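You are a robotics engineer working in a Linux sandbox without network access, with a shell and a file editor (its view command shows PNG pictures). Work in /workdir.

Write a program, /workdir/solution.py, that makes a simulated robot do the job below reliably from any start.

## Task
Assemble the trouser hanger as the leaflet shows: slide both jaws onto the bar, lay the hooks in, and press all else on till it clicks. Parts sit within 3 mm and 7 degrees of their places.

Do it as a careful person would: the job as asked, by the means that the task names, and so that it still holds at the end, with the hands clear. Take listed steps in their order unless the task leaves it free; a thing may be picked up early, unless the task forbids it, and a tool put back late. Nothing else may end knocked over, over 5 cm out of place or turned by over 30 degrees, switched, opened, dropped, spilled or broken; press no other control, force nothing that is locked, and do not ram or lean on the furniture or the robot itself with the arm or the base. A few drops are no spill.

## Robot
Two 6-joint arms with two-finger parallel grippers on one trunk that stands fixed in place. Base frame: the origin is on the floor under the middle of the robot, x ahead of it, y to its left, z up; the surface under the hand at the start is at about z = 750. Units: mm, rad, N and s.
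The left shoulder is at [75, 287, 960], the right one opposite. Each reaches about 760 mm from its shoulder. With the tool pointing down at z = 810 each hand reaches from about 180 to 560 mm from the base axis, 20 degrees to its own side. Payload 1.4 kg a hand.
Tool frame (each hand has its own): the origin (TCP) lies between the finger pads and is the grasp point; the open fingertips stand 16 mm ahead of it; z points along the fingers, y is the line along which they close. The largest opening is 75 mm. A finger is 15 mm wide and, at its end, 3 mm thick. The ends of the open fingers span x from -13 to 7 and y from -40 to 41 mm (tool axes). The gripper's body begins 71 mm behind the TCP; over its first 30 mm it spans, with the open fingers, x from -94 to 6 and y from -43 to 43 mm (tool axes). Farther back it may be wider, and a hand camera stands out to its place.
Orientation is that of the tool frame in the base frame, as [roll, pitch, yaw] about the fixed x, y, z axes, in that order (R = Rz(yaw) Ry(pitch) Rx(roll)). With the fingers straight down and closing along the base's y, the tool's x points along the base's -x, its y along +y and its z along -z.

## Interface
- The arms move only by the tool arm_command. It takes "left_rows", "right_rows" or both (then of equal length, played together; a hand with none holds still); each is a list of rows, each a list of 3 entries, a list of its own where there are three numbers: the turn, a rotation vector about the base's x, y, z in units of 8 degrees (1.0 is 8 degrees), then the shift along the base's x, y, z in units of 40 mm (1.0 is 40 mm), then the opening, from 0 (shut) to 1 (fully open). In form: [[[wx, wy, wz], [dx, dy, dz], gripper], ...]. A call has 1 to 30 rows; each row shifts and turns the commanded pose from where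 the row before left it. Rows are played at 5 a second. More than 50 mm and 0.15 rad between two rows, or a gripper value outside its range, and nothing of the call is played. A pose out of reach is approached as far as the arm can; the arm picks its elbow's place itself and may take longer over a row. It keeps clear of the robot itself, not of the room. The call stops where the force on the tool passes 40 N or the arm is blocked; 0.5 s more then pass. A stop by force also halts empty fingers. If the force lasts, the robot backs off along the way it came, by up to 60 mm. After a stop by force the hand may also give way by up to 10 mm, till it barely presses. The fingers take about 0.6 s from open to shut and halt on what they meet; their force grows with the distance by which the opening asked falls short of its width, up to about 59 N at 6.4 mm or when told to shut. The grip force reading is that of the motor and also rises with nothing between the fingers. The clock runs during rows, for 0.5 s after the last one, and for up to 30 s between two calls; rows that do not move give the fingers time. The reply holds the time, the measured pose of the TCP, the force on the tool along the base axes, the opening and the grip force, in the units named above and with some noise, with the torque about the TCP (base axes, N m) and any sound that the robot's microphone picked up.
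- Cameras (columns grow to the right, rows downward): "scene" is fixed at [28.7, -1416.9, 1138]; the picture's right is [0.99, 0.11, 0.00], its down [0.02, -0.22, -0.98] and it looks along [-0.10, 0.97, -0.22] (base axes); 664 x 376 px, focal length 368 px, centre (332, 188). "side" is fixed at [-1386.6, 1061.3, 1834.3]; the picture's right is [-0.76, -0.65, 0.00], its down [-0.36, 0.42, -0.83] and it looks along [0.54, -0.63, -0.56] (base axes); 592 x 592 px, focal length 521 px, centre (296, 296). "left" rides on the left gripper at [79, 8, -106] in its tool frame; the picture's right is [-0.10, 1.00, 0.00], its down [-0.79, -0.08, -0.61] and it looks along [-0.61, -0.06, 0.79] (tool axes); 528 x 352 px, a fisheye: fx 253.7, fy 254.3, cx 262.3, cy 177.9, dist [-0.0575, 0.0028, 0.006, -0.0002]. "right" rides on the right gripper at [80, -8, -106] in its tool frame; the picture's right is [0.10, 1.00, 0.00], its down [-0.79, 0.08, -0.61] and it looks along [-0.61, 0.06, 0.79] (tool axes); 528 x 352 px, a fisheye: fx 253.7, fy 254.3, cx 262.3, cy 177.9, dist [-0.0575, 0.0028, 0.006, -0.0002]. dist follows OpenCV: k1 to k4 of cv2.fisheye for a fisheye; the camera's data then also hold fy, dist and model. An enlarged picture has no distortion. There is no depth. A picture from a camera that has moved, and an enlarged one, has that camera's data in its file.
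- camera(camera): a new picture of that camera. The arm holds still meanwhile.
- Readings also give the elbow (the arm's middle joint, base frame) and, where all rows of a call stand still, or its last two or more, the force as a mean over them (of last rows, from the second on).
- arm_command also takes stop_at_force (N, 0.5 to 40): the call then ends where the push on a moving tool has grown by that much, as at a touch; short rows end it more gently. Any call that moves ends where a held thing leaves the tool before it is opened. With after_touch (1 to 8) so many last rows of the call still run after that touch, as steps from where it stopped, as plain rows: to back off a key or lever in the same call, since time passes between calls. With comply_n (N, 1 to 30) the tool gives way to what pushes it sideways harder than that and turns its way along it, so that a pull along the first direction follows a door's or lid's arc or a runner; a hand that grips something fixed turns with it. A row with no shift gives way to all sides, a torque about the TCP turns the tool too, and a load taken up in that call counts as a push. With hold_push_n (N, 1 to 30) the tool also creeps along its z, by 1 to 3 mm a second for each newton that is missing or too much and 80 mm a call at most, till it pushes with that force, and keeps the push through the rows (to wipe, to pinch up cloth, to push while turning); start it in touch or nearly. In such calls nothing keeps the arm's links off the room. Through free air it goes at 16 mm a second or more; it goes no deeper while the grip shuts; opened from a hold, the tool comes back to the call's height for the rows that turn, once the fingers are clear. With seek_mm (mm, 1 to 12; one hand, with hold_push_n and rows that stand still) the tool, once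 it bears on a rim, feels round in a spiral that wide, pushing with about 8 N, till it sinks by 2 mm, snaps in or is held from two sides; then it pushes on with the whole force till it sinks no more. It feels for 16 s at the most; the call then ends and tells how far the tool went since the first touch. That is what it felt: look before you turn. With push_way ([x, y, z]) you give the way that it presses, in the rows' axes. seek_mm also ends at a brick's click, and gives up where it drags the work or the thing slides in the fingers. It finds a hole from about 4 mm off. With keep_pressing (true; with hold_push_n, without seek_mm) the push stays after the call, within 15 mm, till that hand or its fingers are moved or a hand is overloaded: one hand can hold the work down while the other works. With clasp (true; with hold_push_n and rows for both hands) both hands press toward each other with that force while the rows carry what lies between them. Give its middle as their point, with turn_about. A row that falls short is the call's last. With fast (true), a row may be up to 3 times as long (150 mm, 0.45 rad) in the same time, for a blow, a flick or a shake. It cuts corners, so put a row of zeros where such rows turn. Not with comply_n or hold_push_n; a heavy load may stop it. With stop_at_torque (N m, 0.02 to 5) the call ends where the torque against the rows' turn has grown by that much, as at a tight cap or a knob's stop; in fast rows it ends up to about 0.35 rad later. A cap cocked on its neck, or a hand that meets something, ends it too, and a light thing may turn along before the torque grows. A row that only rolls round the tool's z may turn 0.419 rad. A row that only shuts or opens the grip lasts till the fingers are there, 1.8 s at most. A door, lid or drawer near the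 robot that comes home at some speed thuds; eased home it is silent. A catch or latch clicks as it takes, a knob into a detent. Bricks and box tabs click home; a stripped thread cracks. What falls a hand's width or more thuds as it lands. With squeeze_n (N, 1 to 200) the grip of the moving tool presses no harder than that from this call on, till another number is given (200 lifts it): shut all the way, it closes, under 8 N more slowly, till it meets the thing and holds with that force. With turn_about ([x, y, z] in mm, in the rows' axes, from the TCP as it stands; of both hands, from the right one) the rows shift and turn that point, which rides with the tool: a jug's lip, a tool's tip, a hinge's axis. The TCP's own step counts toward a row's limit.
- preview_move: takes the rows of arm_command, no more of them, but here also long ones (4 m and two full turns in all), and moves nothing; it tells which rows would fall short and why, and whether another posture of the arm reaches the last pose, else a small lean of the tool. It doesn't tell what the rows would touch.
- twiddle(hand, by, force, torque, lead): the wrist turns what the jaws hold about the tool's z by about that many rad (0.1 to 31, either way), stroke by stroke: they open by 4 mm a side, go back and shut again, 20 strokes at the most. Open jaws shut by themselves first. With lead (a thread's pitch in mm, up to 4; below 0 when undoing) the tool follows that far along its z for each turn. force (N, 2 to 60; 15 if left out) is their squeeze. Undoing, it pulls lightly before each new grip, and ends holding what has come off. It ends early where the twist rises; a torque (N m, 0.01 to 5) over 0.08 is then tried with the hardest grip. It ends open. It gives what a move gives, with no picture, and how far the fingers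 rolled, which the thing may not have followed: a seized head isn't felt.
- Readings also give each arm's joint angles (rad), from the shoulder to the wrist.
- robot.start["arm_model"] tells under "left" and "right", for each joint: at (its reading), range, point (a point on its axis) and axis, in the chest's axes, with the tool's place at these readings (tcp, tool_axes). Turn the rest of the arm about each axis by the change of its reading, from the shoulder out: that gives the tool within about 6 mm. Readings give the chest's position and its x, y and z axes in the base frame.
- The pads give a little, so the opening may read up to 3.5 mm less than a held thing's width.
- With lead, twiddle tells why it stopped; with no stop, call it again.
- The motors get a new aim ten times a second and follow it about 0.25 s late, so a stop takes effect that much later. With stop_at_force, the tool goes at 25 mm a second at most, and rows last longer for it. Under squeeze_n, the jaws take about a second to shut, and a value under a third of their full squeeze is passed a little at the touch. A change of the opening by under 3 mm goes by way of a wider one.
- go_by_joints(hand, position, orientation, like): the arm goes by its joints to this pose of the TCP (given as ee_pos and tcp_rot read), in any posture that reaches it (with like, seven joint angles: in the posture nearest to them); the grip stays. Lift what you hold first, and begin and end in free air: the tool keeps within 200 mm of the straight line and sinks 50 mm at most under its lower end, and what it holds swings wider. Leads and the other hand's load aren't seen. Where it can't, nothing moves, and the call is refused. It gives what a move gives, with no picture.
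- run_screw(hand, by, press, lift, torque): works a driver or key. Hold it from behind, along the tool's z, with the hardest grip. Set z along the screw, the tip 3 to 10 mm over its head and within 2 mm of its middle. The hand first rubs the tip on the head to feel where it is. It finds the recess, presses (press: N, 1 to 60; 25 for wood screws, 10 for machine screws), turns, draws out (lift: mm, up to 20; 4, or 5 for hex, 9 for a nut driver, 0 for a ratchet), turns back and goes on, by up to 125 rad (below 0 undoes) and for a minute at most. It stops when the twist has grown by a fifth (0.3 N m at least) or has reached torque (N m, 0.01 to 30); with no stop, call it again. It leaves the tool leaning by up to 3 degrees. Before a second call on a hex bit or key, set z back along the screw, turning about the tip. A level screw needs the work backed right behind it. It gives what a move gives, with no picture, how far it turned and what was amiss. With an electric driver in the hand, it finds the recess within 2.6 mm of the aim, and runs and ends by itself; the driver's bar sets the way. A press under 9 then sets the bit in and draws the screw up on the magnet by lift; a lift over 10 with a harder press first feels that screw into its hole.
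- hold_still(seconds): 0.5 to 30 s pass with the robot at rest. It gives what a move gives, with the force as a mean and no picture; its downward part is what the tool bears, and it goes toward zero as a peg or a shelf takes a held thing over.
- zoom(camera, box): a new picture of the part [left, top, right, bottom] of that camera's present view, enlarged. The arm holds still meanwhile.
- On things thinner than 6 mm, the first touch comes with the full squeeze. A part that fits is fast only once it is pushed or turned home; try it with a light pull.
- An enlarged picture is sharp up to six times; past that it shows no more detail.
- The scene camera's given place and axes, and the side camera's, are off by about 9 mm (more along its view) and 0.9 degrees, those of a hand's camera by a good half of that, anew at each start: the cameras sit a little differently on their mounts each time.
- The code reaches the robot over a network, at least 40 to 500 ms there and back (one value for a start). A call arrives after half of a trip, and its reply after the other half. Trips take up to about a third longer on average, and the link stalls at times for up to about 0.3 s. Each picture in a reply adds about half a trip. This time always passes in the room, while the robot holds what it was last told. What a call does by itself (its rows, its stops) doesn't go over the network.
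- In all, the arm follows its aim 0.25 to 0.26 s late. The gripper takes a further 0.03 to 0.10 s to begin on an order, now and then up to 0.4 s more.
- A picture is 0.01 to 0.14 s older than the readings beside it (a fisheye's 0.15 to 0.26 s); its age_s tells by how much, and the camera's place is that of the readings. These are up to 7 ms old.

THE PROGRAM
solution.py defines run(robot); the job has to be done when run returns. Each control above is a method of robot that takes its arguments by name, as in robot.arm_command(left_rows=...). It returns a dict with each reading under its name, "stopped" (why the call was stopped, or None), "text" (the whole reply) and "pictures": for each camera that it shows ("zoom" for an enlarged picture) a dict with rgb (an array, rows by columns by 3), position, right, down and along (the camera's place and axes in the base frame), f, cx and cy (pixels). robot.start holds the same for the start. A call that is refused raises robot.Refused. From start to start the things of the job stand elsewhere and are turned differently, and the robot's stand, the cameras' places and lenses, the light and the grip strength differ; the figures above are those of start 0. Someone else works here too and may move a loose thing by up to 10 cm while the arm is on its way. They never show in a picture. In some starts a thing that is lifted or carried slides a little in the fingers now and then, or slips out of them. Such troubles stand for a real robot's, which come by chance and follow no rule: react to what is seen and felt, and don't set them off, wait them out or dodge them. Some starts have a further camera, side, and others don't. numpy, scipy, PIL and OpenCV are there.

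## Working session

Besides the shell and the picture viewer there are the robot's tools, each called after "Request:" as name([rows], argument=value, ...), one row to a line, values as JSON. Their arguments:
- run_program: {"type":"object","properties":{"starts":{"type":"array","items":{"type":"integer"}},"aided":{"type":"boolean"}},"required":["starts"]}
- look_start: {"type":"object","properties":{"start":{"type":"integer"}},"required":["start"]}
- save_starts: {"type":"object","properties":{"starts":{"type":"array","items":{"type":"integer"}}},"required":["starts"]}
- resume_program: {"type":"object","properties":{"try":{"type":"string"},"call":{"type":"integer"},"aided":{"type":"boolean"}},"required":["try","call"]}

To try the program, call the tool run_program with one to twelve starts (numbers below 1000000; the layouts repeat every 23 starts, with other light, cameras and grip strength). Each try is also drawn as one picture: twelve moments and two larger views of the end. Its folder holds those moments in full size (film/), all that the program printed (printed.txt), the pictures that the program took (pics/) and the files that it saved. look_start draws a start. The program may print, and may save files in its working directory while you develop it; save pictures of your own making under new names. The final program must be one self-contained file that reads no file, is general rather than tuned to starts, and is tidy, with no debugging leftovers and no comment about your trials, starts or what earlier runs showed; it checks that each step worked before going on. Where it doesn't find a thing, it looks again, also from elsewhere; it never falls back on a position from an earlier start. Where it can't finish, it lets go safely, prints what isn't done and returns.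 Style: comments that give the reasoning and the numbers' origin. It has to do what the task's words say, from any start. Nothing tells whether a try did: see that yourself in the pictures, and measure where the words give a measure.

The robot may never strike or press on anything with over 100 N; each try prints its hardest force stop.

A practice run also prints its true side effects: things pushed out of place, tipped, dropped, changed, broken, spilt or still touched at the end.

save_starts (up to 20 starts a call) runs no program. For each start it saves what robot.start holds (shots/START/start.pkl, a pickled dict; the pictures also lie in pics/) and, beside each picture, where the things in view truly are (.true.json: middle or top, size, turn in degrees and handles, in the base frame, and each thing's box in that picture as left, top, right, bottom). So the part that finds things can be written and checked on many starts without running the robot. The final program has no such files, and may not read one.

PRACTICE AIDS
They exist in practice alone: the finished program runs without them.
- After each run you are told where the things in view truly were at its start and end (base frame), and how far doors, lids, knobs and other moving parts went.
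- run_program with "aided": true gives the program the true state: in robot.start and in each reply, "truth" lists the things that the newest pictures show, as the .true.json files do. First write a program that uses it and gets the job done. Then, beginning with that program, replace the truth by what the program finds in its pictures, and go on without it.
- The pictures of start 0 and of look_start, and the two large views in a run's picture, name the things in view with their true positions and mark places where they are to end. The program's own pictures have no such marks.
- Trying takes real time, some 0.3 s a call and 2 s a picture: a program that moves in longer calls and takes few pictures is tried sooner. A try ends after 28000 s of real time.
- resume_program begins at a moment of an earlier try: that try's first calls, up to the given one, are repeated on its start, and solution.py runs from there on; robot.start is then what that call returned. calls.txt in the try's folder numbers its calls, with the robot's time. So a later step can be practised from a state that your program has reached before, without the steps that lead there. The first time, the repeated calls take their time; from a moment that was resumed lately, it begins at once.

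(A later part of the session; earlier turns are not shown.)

View /workdir/pics/v.png

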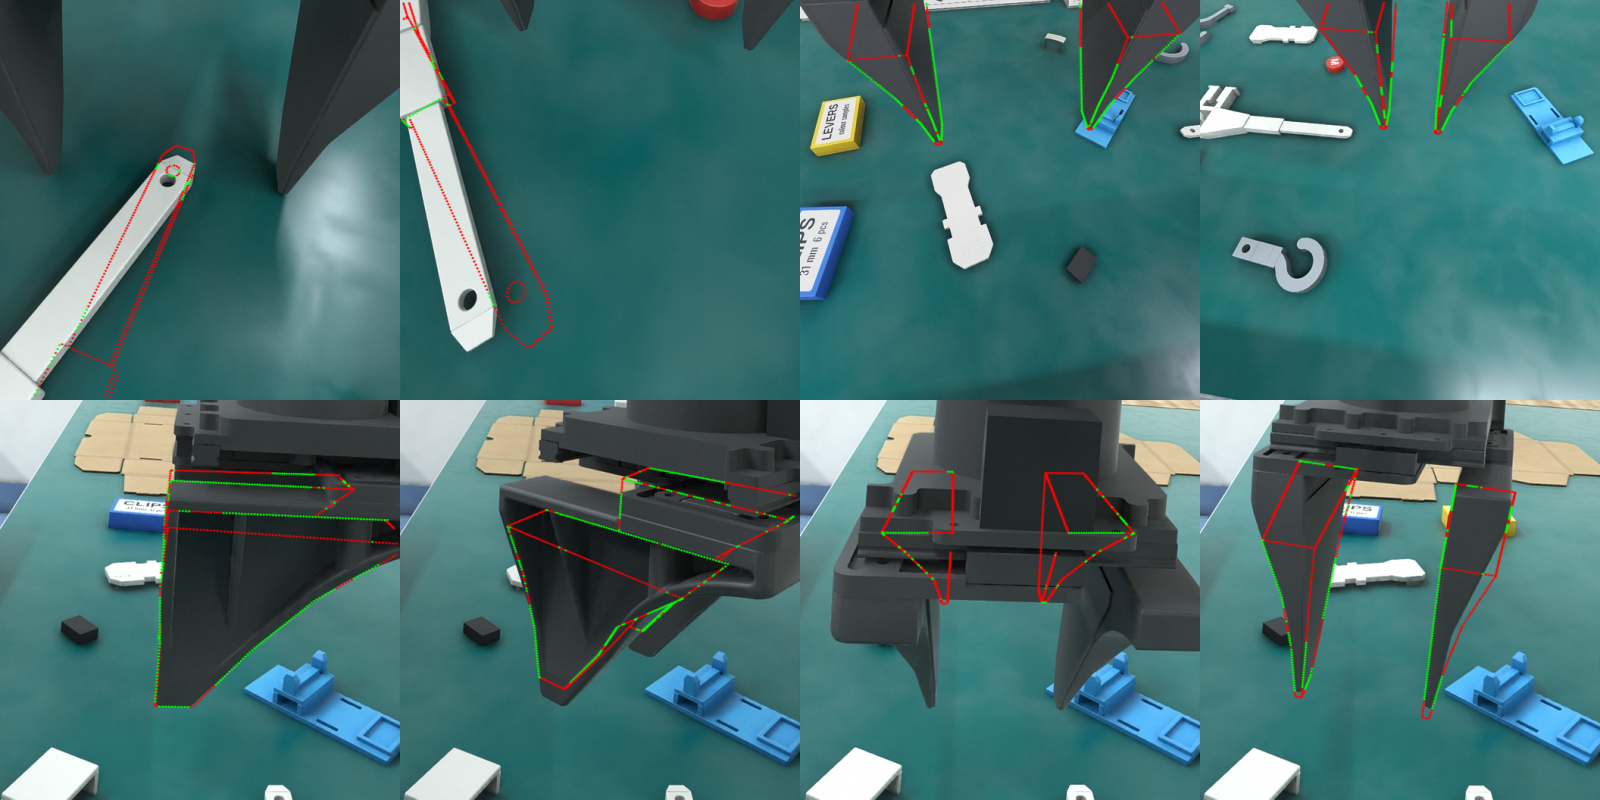

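```bash
cd /workdir; ls; ls dev; ls runs; wc -l dev/*.py; cat dev/head.py dev/kin.py dev/base1.py
```

```text
dev
pics
runs
shots
solution.py
start0
armerr.py
base0.py
base1.py
head.py
kin.py
lay.py
lib.py
measure.py
measure2.py
models0.py
mont.py
par.json
par_new.json
plot.py
show.py
track.py
vis.py
wide.py
002_start0
003_start0
004_start2
005_start2
006_start2
007_start2
008_start2
008_start3
008_start4
009_start2
009_start8
010_start2
010_start8
   17 dev/armerr.py
   38 dev/base0.py
   46 dev/base1.py
    5 dev/head.py
   80 dev/kin.py
   20 dev/lay.py
   30 dev/lib.py
   41 dev/measure.py
   17 dev/measure2.py
   62 dev/models0.py
   14 dev/mont.py
   12 dev/plot.py
    4 dev/show.py
   17 dev/track.py
  310 dev/vis.py
   19 dev/wide.py
  732 total
import math, pickle, time
import cv2
import numpy as np
from scipy.spatial.transform import Rotation
np.set_printoptions(precision=2, suppress=True, linewidth=200)
def unit(v):
    v = np.asarray(v, float)
    return v / np.linalg.norm(v)


def wrap(angle):
    return (angle + np.pi) % (2 * np.pi) - np.pi


def rot(vector):
    return cv2.Rodrigues(np.asarray(vector, float))[0]


def rotvec(R):
    return Rotation.from_matrix(R).as_rotvec()


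def pose(R=None, p=(0, 0, 0)):
    T = np.eye(4)
    if R is not None:
        T[:3, :3] = R
    T[:3, 3] = p
    return T


def inv(T):
    return pose(T[:3, :3].T, -T[:3, :3].T @ T[:3, 3])


class Kinematics:
    USED = [0, 1, 3, 4, 5, 6]

    def __init__(self, model, chest):
        self.q0 = np.array(model["at"])[self.USED]
        self.low, self.high = np.array(model["range"])[self.USED].T
        self.points = np.array(model["point"])[self.USED] + chest
        self.axes = np.array([unit(a) for a in np.array(model["axis"])[self.USED]])
        axes = Rotation.from_matrix(np.array(model["tool_axes"]).T).as_matrix()
        self.tool0 = pose(axes, np.array(model["tcp"]) + chest)
        P, A = self.points, self.axes
        wrist = P[5] + A[5] * ((P[4] - P[5]) @ A[5])
        self.wrist_in_tool = axes.T @ (wrist - self.tool0[:3, 3])
        self.shoulder_out = np.linalg.norm((P[1] - P[0])[:2])
        self.upper, self.fore = np.linalg.norm(P[2] - P[1]), np.linalg.norm(P[3] - P[2])
        self.drop = np.linalg.norm(wrist - P[3])
        self.sign, self.zero = np.ones(6), np.zeros(6)
        here = self.inverse(self.tool0)
        self.sign = np.sign([self.inverse(self.forward(self.q0 + 0.01 * e))[i] - here[i]
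                             for i, e in enumerate(np.eye(6))])
        self.zero = self.q0 - self.sign * here

    def forward(self, q, jacobian=False):
        T, lines = np.eye(4), []
        for point, axis, angle in zip(self.points, self.axes, q - self.q0):
            lines.append((T[:3, :3] @ point + T[:3, 3], T[:3, :3] @ axis))
            R = rot(axis * angle)
            T = T @ pose(R, point - R @ point)
        T = T @ self.tool0
        if not jacobian:
            return T
        points, axes = np.array(lines).transpose(1, 0, 2)
        return T, np.vstack([np.cross(axes, T[:3, 3] - points).T, axes.T])

    def inverse(self, T):
        x, z = T[:3, 0], T[:3, 2]
        wrist = T[:3, :3] @ self.wrist_in_tool + T[:3, 3] - [*self.points[0, :2], self.points[1, 2]]
        swing = math.atan2(wrist[1], wrist[0])
        c, s = math.cos(swing), math.sin(swing)
        pitch = math.atan2(z[0] * c + z[1] * s, -z[2])
        side = math.asin(max(-1.0, min(1.0, z[1] * c - z[0] * s)))
        ahead = np.array([c * math.cos(pitch), s * math.cos(pitch), math.sin(pitch)])
        roll = math.atan2(T[:3, 1] @ ahead, -x @ ahead)
        out = math.hypot(wrist[0], wrist[1]) - self.shoulder_out - self.drop * math.sin(pitch)
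        up = wrist[2] + self.drop * math.cos(pitch)
        cosine = (out ** 2 + up ** 2 - self.upper ** 2 - self.fore ** 2) / (2 * self.upper * self.fore)
        if abs(cosine) > 1:
            return None
        bend = math.acos(cosine)
        lift = math.atan2(up, out) + math.atan2(self.fore * math.sin(bend), self.upper + self.fore * cosine)
        return wrap(self.zero + self.sign * [swing, lift, bend, pitch - lift + bend, side, roll])
DOWN = np.diag([-1.0, 1.0, -1.0])
def Rz(d): return rot([0,0,np.radians(d)])
def Ry(d): return rot([0,np.radians(d),0])
def Rx(d): return rot([np.radians(d),0,0])
LOG=[]
class Arm:
    def __init__(s, robot, side):
        s.robot, s.side = robot, side
        s.k = Kinematics(robot.start['arm_model'][side], np.array([0,0,960.]))
        s.take(robot.start); s.C = s.k.tool0.copy(); s.g = 1.0
        c = robot.start['pictures'][side]; s.lens=c
        s.mount = inv(s.T) @ pose(np.array([c['right'], c['down'], c['along']]).T, c['position'])
    def take(s, r):
        s.r = r
        s.T = pose(Rotation.from_euler('xyz', r[s.side+'_tcp_rot']).as_matrix(), r[s.side+'_ee_pos'])
        s.f = np.array(r[s.side+'_ft_force']); s.w = r[s.side+'_grip_width']; s.q = s.k.inverse(s.T)
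    def play(s, Ts, g=None, **kw):
        if g is not None: s.g=g
        rows=[]
        for T in Ts:
            rows.append([(np.degrees(rotvec(T[:3,:3]@s.C[:3,:3].T))/8).tolist(), ((T[:3,3]-s.C[:3,3])/40).tolist(), s.g]); s.C=T
        for i in range(0,len(rows),30):
            r=s.robot.arm_command(**{s.side+'_rows':rows[i:i+30]}, **kw)
        s.take(r)
        LOG.append(dict(side=s.side,C=s.C,T=s.T,qc=s.k.inverse(s.C),q=s.q,r={k:v for k,v in r.items() if k!='pictures'}))
        if r['stopped']: print('stopped',r['stopped'])
        return r
    def joints(s, q, g=None, still=0):
        q0=s.k.inverse(s.C)
        for n in range(1,100):
            Ts=[s.C]+[s.k.forward(q0+(q-q0)*(i+1)/n) for i in range(n)]
            if all(np.linalg.norm(a[:3,3]-b[:3,3])<45 and np.linalg.norm(rotvec(a[:3,:3]@b[:3,:3].T))<0.14 for a,b in zip(Ts,Ts[1:])): break
        return s.play(Ts[1:]+[Ts[-1]]*still,g)
    def line(s, T, g=None, step=40, still=0, **kw):
        rv=rotvec(T[:3,:3]@s.C[:3,:3].T); d=T[:3,3]-s.C[:3,3]
        n=int(max(1,np.ceil(np.linalg.norm(d)/step),np.ceil(np.linalg.norm(rv)/0.14)))
        return s.play([pose(rot(rv*(i+1)/n)@s.C[:3,:3], s.C[:3,3]+d*(i+1)/n) for i in range(n)]+[T]*still,g,**kw)
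    def ik(s,T,m=0.08):
        q=s.k.inverse(T)
        return q if q is not None and (q>s.k.low+m).all() and (q<s.k.high-m).all() else None
def zoom_at(a, P, rad):
    c=a.lens; Tc=a.T@a.mount
    v = Tc[:3,:3].T @ (np.array(P)-Tc[:3,3]); th = np.arctan2(np.hypot(*v[:2]), v[2]); k = c['dist']
    td = th*(1+k[0]*th**2+k[1]*th**4+k[2]*th**6+k[3]*th**8); u = v[:2]/np.hypot(*v[:2])*td*[c['f'],c['fy']]+[c['cx'],c['cy']]
    h = min(175,max(40,rad/np.linalg.norm(v)*c['f'])); u=np.clip(u,h,[528-h,352-h])
    return a.robot.zoom(camera=a.side, box=[int(round(b)) for b in (*(u-h),*(u+h))])
```

```bash
cd /workdir; cat dev/vis.py
```

```text
def apply(T, points):
    return np.asarray(points, float) @ T[:3, :3].T + T[:3, 3]


def flat(x, y, yaw, z=0.0):
    return pose(rot([0, 0, yaw]), [x, y, z])


def rect(x0, x1, y0, y1, z):
    return [(x0, y0, z), (x1, y0, z), (x1, y1, z), (x0, y1, z)]


def box(x0, x1, y0, y1, z0, z1):
    return rect(x0, x1, y0, y1, z0) + rect(x0, x1, y0, y1, z1)


def prism(outline, z0, z1):
    return [(x, y, z) for z in (z0, z1) for x, y in outline]


def circle(x, y, radius, z, corners=24):
    return [(x + radius * math.cos(a), y + radius * math.sin(a), z)
            for a in np.arange(corners) * 2 * np.pi / corners]


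def mirrored(points):
    return [(-x, y, z) for x, y, z in points]


def pair(points):
    return [points, mirrored(points)]


def bow(x, y, radius, width, start, end, z0, z1, count):
    angles = np.radians(np.linspace(start, end, count + 1))
    return [prism([(x + r * math.cos(a), y + r * math.sin(a)) for a in ends
                   for r in (radius - width / 2, radius + width / 2)], z0, z1)
            for ends in zip(angles, angles[1:])]


class Shape:
    def __init__(self, pieces, holes=(), fillet=0.0, colour="any", spacing=1.0):
        self.pieces = [np.array(p, float) for p in pieces]
        self.fillet, self.colour = fillet, colour
        self.corners = np.vstack(self.pieces + [np.array(h, float) for h in holes])
        planes, edges, first = [], [], 0
        for piece in self.pieces:
            hull = ConvexHull(piece)
            planes.append(np.unique(hull.equations.round(5), axis=0))
            for i, neighbours in enumerate(hull.neighbors):
                for j in neighbours[neighbours > i]:
                    n1, n2 = hull.equations[i, :3], hull.equations[j, :3]
                    if n1 @ n2 < 0.9995:
                        a, b = np.intersect1d(hull.simplices[i], hull.simplices[j])
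                        edges.append((first + a, first + b, n1, n2, False))
            first += len(piece)
        for hole in holes:
            middle = np.mean(hole, axis=0)
            for i in range(len(hole)):
                a, b = first + i, first + (i + 1) % len(hole)
                inward = unit(middle - (self.corners[a] + self.corners[b]) / 2)
                edges.append((a, b, np.array([0, 0, 1.0]), inward, True))
            first += len(hole)
        self.planes = np.vstack(planes)
        self.starts = np.cumsum([0] + [len(p) for p in planes[:-1]])
        samples = []
        for a, b, n1, n2, hole in edges:
            count = max(1, round(np.linalg.norm(self.corners[a] - self.corners[b]) / spacing))
            samples += [(a, b, (k + 0.5) / count, *n1, *n2, hole) for k in range(count)]
        s = np.array(samples)
        a, b = self.corners[s[:, 0].astype(int)], self.corners[s[:, 1].astype(int)]
        points, n1, n2 = a + (b - a) * s[:, 2:3], s[:, 3:6], s[:, 6:9]
        cosine = np.sum(n1 * n2, axis=1, keepdims=True)
        seam = np.zeros(len(s), bool)
        for face, other in ((n1, n2), (n2, n1)):
            onward = (other - cosine * face) / np.sqrt(1 - cosine ** 2)
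            seam |= self.distance(points + 0.2 * onward - 0.1 * face) < 0
        keep = ~seam | (s[:, 9] > 0)
        self.index = s[keep, :3]
        self.points, self.n1, self.n2 = points[keep], n1[keep], n2[keep]
        self.along = ((b - a) / np.linalg.norm(b - a, axis=1, keepdims=True))[keep]
        self.cosine = cosine[keep, 0]
        self.low, self.high = self.corners.min(axis=0), self.corners.max(axis=0)
        self.middle = (self.low + self.high) / 2
        self.radius = np.linalg.norm(self.high - self.low) / 2

    def distance(self, points):
        height = points @ self.planes[:, :3].T + self.planes[:, 3]
        return np.maximum.reduceat(height, self.starts, axis=1).min(axis=1)

    def hides(self, points, eye, grow):
        height = (points @ self.planes[:, :3].T + self.planes[:, 3] - grow).astype(np.float32)
        rate = ((eye - points) @ self.planes[:, :3].T).astype(np.float32)
        rate[np.abs(rate) < 1e-9] = 1e-9
        cut = -height / rate
        enter = np.maximum.reduceat(np.where(rate < 0, cut, 0), self.starts, axis=1)
        leave = np.minimum.reduceat(np.where(rate > 0, cut, 1), self.starts, axis=1)
        return (np.maximum(enter, 0) < leave).any(axis=1)

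    def edges(self, eye, stride=1):
        index = np.arange(0, len(self.points), stride)
        points, n1, n2 = self.points[index], self.n1[index], self.n2[index]
        view = eye - points
        view /= np.linalg.norm(view, axis=1, keepdims=True)
        f1, f2 = np.sum(view * n1, axis=1), np.sum(view * n2, axis=1)
        across = np.cross(view, self.along[index])
        length = np.linalg.norm(across, axis=1, keepdims=True) + 1e-9
        across *= np.where(np.sum(across * (n1 + n2), axis=1, keepdims=True) < 0, -1, 1) / length
        outline = np.minimum(f1, f2) < 0
        cosine = self.cosine[index]
        keep = (np.maximum(f1, f2) > 0) & (outline | (cosine < 0.85)) & (length[:, 0] > 0.3)
        corner = (n1 + n2) / (1 + cosine[:, None])
        crest = corner / np.linalg.norm(corner, axis=1, keepdims=True)
        rounding = self.fillet * (np.where(outline[:, None], across, crest) - corner)
        return index[keep], points[keep], rounding[keep], across[keep], outline[keep]


class View:
    def __init__(self, picture, T):
        self.T = T
        self.rgb = np.asarray(picture["rgb"])
        self.size = np.array(self.rgb.shape[1::-1])
        self.focal = np.array([picture["f"], picture.get("fy", picture["f"])], float)
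        self.centre = np.array([picture["cx"], picture["cy"]], float)
        self.dist = picture.get("dist") if picture.get("model") == "fisheye" else None
        self.image = cv2.GaussianBlur(self.rgb.astype(np.float32), (0, 0), 0.8)

    def project(self, points):
        v = (np.asarray(points, float) - self.T[:3, 3]) @ self.T[:3, :3]
        if self.dist is None:
            return v[..., :2] / np.maximum(v[..., 2:], 1e-3) * self.focal + self.centre
        off = np.hypot(v[..., :1], v[..., 1:2]) + 1e-9
        angle = np.minimum(np.arctan2(off, v[..., 2:]), 1.7)
        bent = angle * np.polyval([*self.dist[::-1], 1], angle ** 2)
        return v[..., :2] / off * bent * self.focal + self.centre

    def inside(self, pixels, margin=3):
        ok = ((pixels > margin) & (pixels < self.size - margin)).all(axis=-1)
        if self.dist is not None:
            ok &= np.linalg.norm((pixels - self.centre) / self.focal, axis=-1) < 1.0
        return ok

    def sample(self, pixels, image=None):
        grid = (pixels - 0.5).astype(np.float32)
        return cv2.remap(self.image if image is None else image, grid, None, cv2.INTER_LINEAR,
                         borderMode=cv2.BORDER_REPLICATE)


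class Body:
    def __init__(self, shape, T, slack=None, pivot=None, held=False):
        self.shape, self.T, self.slack, self.held = shape, T.copy(), slack, held
        self.pivot = shape.middle if pivot is None else np.array(pivot, float)


def likeness(rgb, colour):
    r, g, b = (rgb[..., i] + 6.0 for i in range(3))
    ramp = lambda v, lo, hi: np.clip((v - lo) / (hi - lo), 0, 1)
    if colour == "blue":
        return ramp(b / g, 1.12, 1.28)
    if colour == "red":
        return ramp(r / g, 1.2, 1.6)
    if colour == "any":
        return np.ones_like(r)
    return ramp(r / g, 0.68, 0.84) * ramp(r / g, 1.7, 1.4)


def visible_edges(view, body, bodies, most=900):
    shape, T = body.shape, body.T
    eye = apply(inv(T), view.T[:3, 3])
    index, points, rounding, across, outline = shape.edges(eye)
    keep = np.flatnonzero(view.inside(view.project(apply(T, points))))
    keep = keep[::max(1, len(keep) // most)]
    world = apply(T, points[keep])
    seen = np.ones(len(keep), bool)
    for other in bodies:
        back = inv(other.T)
        local, other_eye = apply(back, world), apply(back, view.T[:3, 3])
        ray = other_eye - local
        miss = np.linalg.norm(np.cross(other.shape.middle - local, ray), axis=1) / np.linalg.norm(ray, axis=1)
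        near = seen & (miss < other.shape.radius + 1)
        if near.any():
            seen[near] = ~other.shape.hides(local[near], other_eye, -0.05 if other is body else 0.4)
    keep = keep[seen]
    R = T[:3, :3].T
    return dict(index=index[keep], points=apply(T, points[keep] + rounding[keep]), across=across[keep] @ R,
                along=shape.along[index[keep]] @ R, outline=outline[keep])


def match_edges(view, body, edges, reach):
    points, across = edges["points"], edges["across"]
    pixels = view.project(points)
    step = view.project(points + 0.1 * across) - pixels
    per_mm = np.linalg.norm(step, axis=1) * 10
    step *= 10 / per_mm[:, None]
    side = view.project(points + 0.1 * edges["along"]) - pixels
    side /= np.linalg.norm(side, axis=1, keepdims=True)
    span = max(reach * np.median(per_mm), 1.5)
    half = int(min(span, 60)) + 3
    offsets = np.arange(-half, half + 1)
    line = pixels[:, None] + offsets[None, :, None] * step[:, None]
    spread = np.clip(0.3 * np.median(per_mm), 0.7, 2.5)
    profile = sum(view.sample(line + k * spread * side[:, None]) for k in (-1, 0, 1)) / 3
    tone = np.sqrt(profile + 10) * 20
    slope = np.linalg.norm(tone[:, 2:] - tone[:, :-2], axis=2) / 2
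    before, here, after = slope[:, :-2], slope[:, 1:-1], slope[:, 2:]
    peak = (here >= before) & (here > after) & (here > 2.5)
    place = offsets[2:-2] + 0.5 * (before - after) / np.minimum(before - 2 * here + after, -1e-6)
    like = likeness(profile, body.shape.colour)
    inner, outer = like[:, :-4], like[:, 4:]
    fits = np.where(edges["outline"][:, None], 0.15 + 0.85 * inner * (1 - 0.4 * outer), 0.15 + 0.85 * inner * outer)
    strength = peak * fits * here / (here + 8)
    best = np.argmax(strength * np.exp(-(offsets[2:-2] / span) ** 2), axis=1)
    rows = np.arange(len(best))
    strength = strength[rows, best]
    return np.where(strength > 0, place[rows, best], 0) / per_mm, strength, per_mm


def nudge(T, pivot, change):
    R = rot(change[3:])
    return T @ pose(R, pivot + change[:3] - R @ pivot)


def fit(view, bodies, camera_slack=None, reaches=(3, 2, 1.2, 0.8, 0.5, 0.4), focus=None):
    moving = [b for b in bodies if b.slack is not None]
    if focus is None:
        focus = apply(moving[0].T, moving[0].pivot)
    scale = np.array([1, 1, 1] + [np.pi / 180] * 3)
    slacks = [np.full(6, 1e-4) if camera_slack is None else camera_slack] + [b.slack for b in moving]
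    prior = np.concatenate([1 / (np.maximum(s, 1e-4) * scale) ** 2 for s in slacks])
    total = np.zeros(len(prior))
    for reach in reaches:
        blocks = []
        for k, body in enumerate(moving, 1):
            edges = visible_edges(view, body, bodies)
            body.edges = edges
            if not len(edges["points"]):
                edges.update(offset=np.zeros(0), strength=np.zeros(0), good=np.zeros(0, bool))
                continue
            offset, strength, per_mm = match_edges(view, body, edges, reach)
            J = np.zeros((len(offset), len(prior)))
            if not body.held:
                J[:, :3] = -edges["across"]
                J[:, 3:6] = -np.cross(edges["points"] - focus, edges["across"])
            local = edges["across"] @ body.T[:3, :3]
            J[:, 6 * k:6 * k + 3] = local
            J[:, 6 * k + 3:6 * k + 6] = np.cross(apply(inv(body.T), edges["points"]) - body.pivot, local)
            noise = np.hypot(0.08, 0.35 / per_mm) * np.where(edges["outline"], 1, 1.6)
            edges.update(offset=offset, strength=strength, noise=noise, J=J,
                         good=(strength > 0.15) & (np.abs(offset) < 3 * noise))
            blocks.append((J, offset, strength, noise))
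        if not blocks:
            return np.diag(1 / prior)
        J, offset, strength, noise = (np.concatenate(b) for b in zip(*blocks))
        change = np.zeros(len(prior))
        for soft in (0.8, 0.5, 0.3, 0.2):
            width = np.maximum(soft * reach, 1.5 * noise)
            weight = strength / (1 + ((offset - J @ change) / width) ** 2) ** 2 / (noise ** 2 + (0.1 * reach) ** 2) / 6
            H = (J.T * weight) @ J + np.diag(prior)
            change = np.linalg.solve(H, J.T @ (weight * offset) - prior * total)
        total += change
        view.T = nudge(np.eye(4), focus, change[:6]) @ view.T
        for body in bodies:
            if body.held:
                body.T = nudge(np.eye(4), focus, change[:6]) @ body.T
        for k, body in enumerate(moving, 1):
            body.T = nudge(body.T, body.pivot, change[6 * k:6 * k + 6])
    return np.linalg.inv(H)


def search(view, body, bodies, reach, turns=(0,)):
    centre = apply(body.T, body.pivot)
    per_mm = view.focal[0] / np.linalg.norm(centre - view.T[:3, 3])
    shrink = min(1.0, 1.6 / per_mm)
    small = cv2.resize(view.image, None, fx=shrink, fy=shrink, interpolation=cv2.INTER_AREA)
    tone = np.sqrt(small + 10) * 20
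    like = likeness(small, body.shape.colour).astype(np.float32)
    gx, gy = (cv2.Sobel(tone, cv2.CV_32F, *d) / 8 for d in ((1, 0), (0, 1)))
    lx, ly = (cv2.Sobel(like, cv2.CV_32F, *d) / 8 for d in ((1, 0), (0, 1)))
    strength = np.sqrt(np.sum(gx ** 2 + gy ** 2, axis=2)) + 1e-6
    near = cv2.dilate(like, np.ones((3, 3), np.uint8))
    half = int(reach * per_mm * shrink) + 1
    maps = []
    for a in np.arange(16) * np.pi / 8:
        slope = np.linalg.norm(gx * math.cos(a) + gy * math.sin(a), axis=2)
        score = (slope / strength) ** 4 * slope / (slope + 6) * (0.3 + 0.7 * near)
        score *= 0.7 + np.clip(-2 * (lx * math.cos(a) + ly * math.sin(a)), -0.6, 0.3)
        score = cv2.GaussianBlur(cv2.dilate(score.astype(np.float32), np.ones((3, 3), np.uint8)), (0, 0), 0.8)
        maps.append(np.pad(score, half + 1, constant_values=0.1))
    start, best = body.T.copy(), (-1, body.T)
    for turn in turns:
        body.T = nudge(np.eye(4), centre, np.array([0, 0, 0, 0, 0, np.radians(turn)])) @ start
        edges = visible_edges(view, body, bodies, 300)
        if len(edges["points"]) < 10:
            continue
        pixels = view.project(edges["points"])
        tangent = view.project(edges["points"] + 0.1 * edges["along"]) - pixels
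        normal = tangent[:, ::-1] * [1, -1]
        normal *= np.sign(np.sum(normal * (view.project(edges["points"] + 0.1 * edges["across"]) - pixels), axis=1))[:, None]
        bins = np.round(np.arctan2(normal[:, 1], normal[:, 0]) * 8 / np.pi).astype(int) % 16
        weights = np.where(edges["outline"], 1.0, 0.4)
        votes = np.zeros((2 * half + 1, 2 * half + 1), np.float32)
        for (x, y), k, w in zip((pixels * shrink).astype(int) + 1, bins, weights):
            votes += w * maps[k][y:y + 2 * half + 1, x:x + 2 * half + 1]
        y, x = np.unravel_index(np.argmax(votes), votes.shape)
        if votes[y, x] / weights.sum() > best[0]:
            J = (view.project(centre + np.eye(3)[:2]) - view.project(centre)).T
            shift = np.linalg.solve(J, np.array([x - half, y - half]) / shrink)
            best = (votes[y, x] / weights.sum(), pose(p=[*shift, 0]) @ body.T)
    body.T = best[1]
    return best[0]
```

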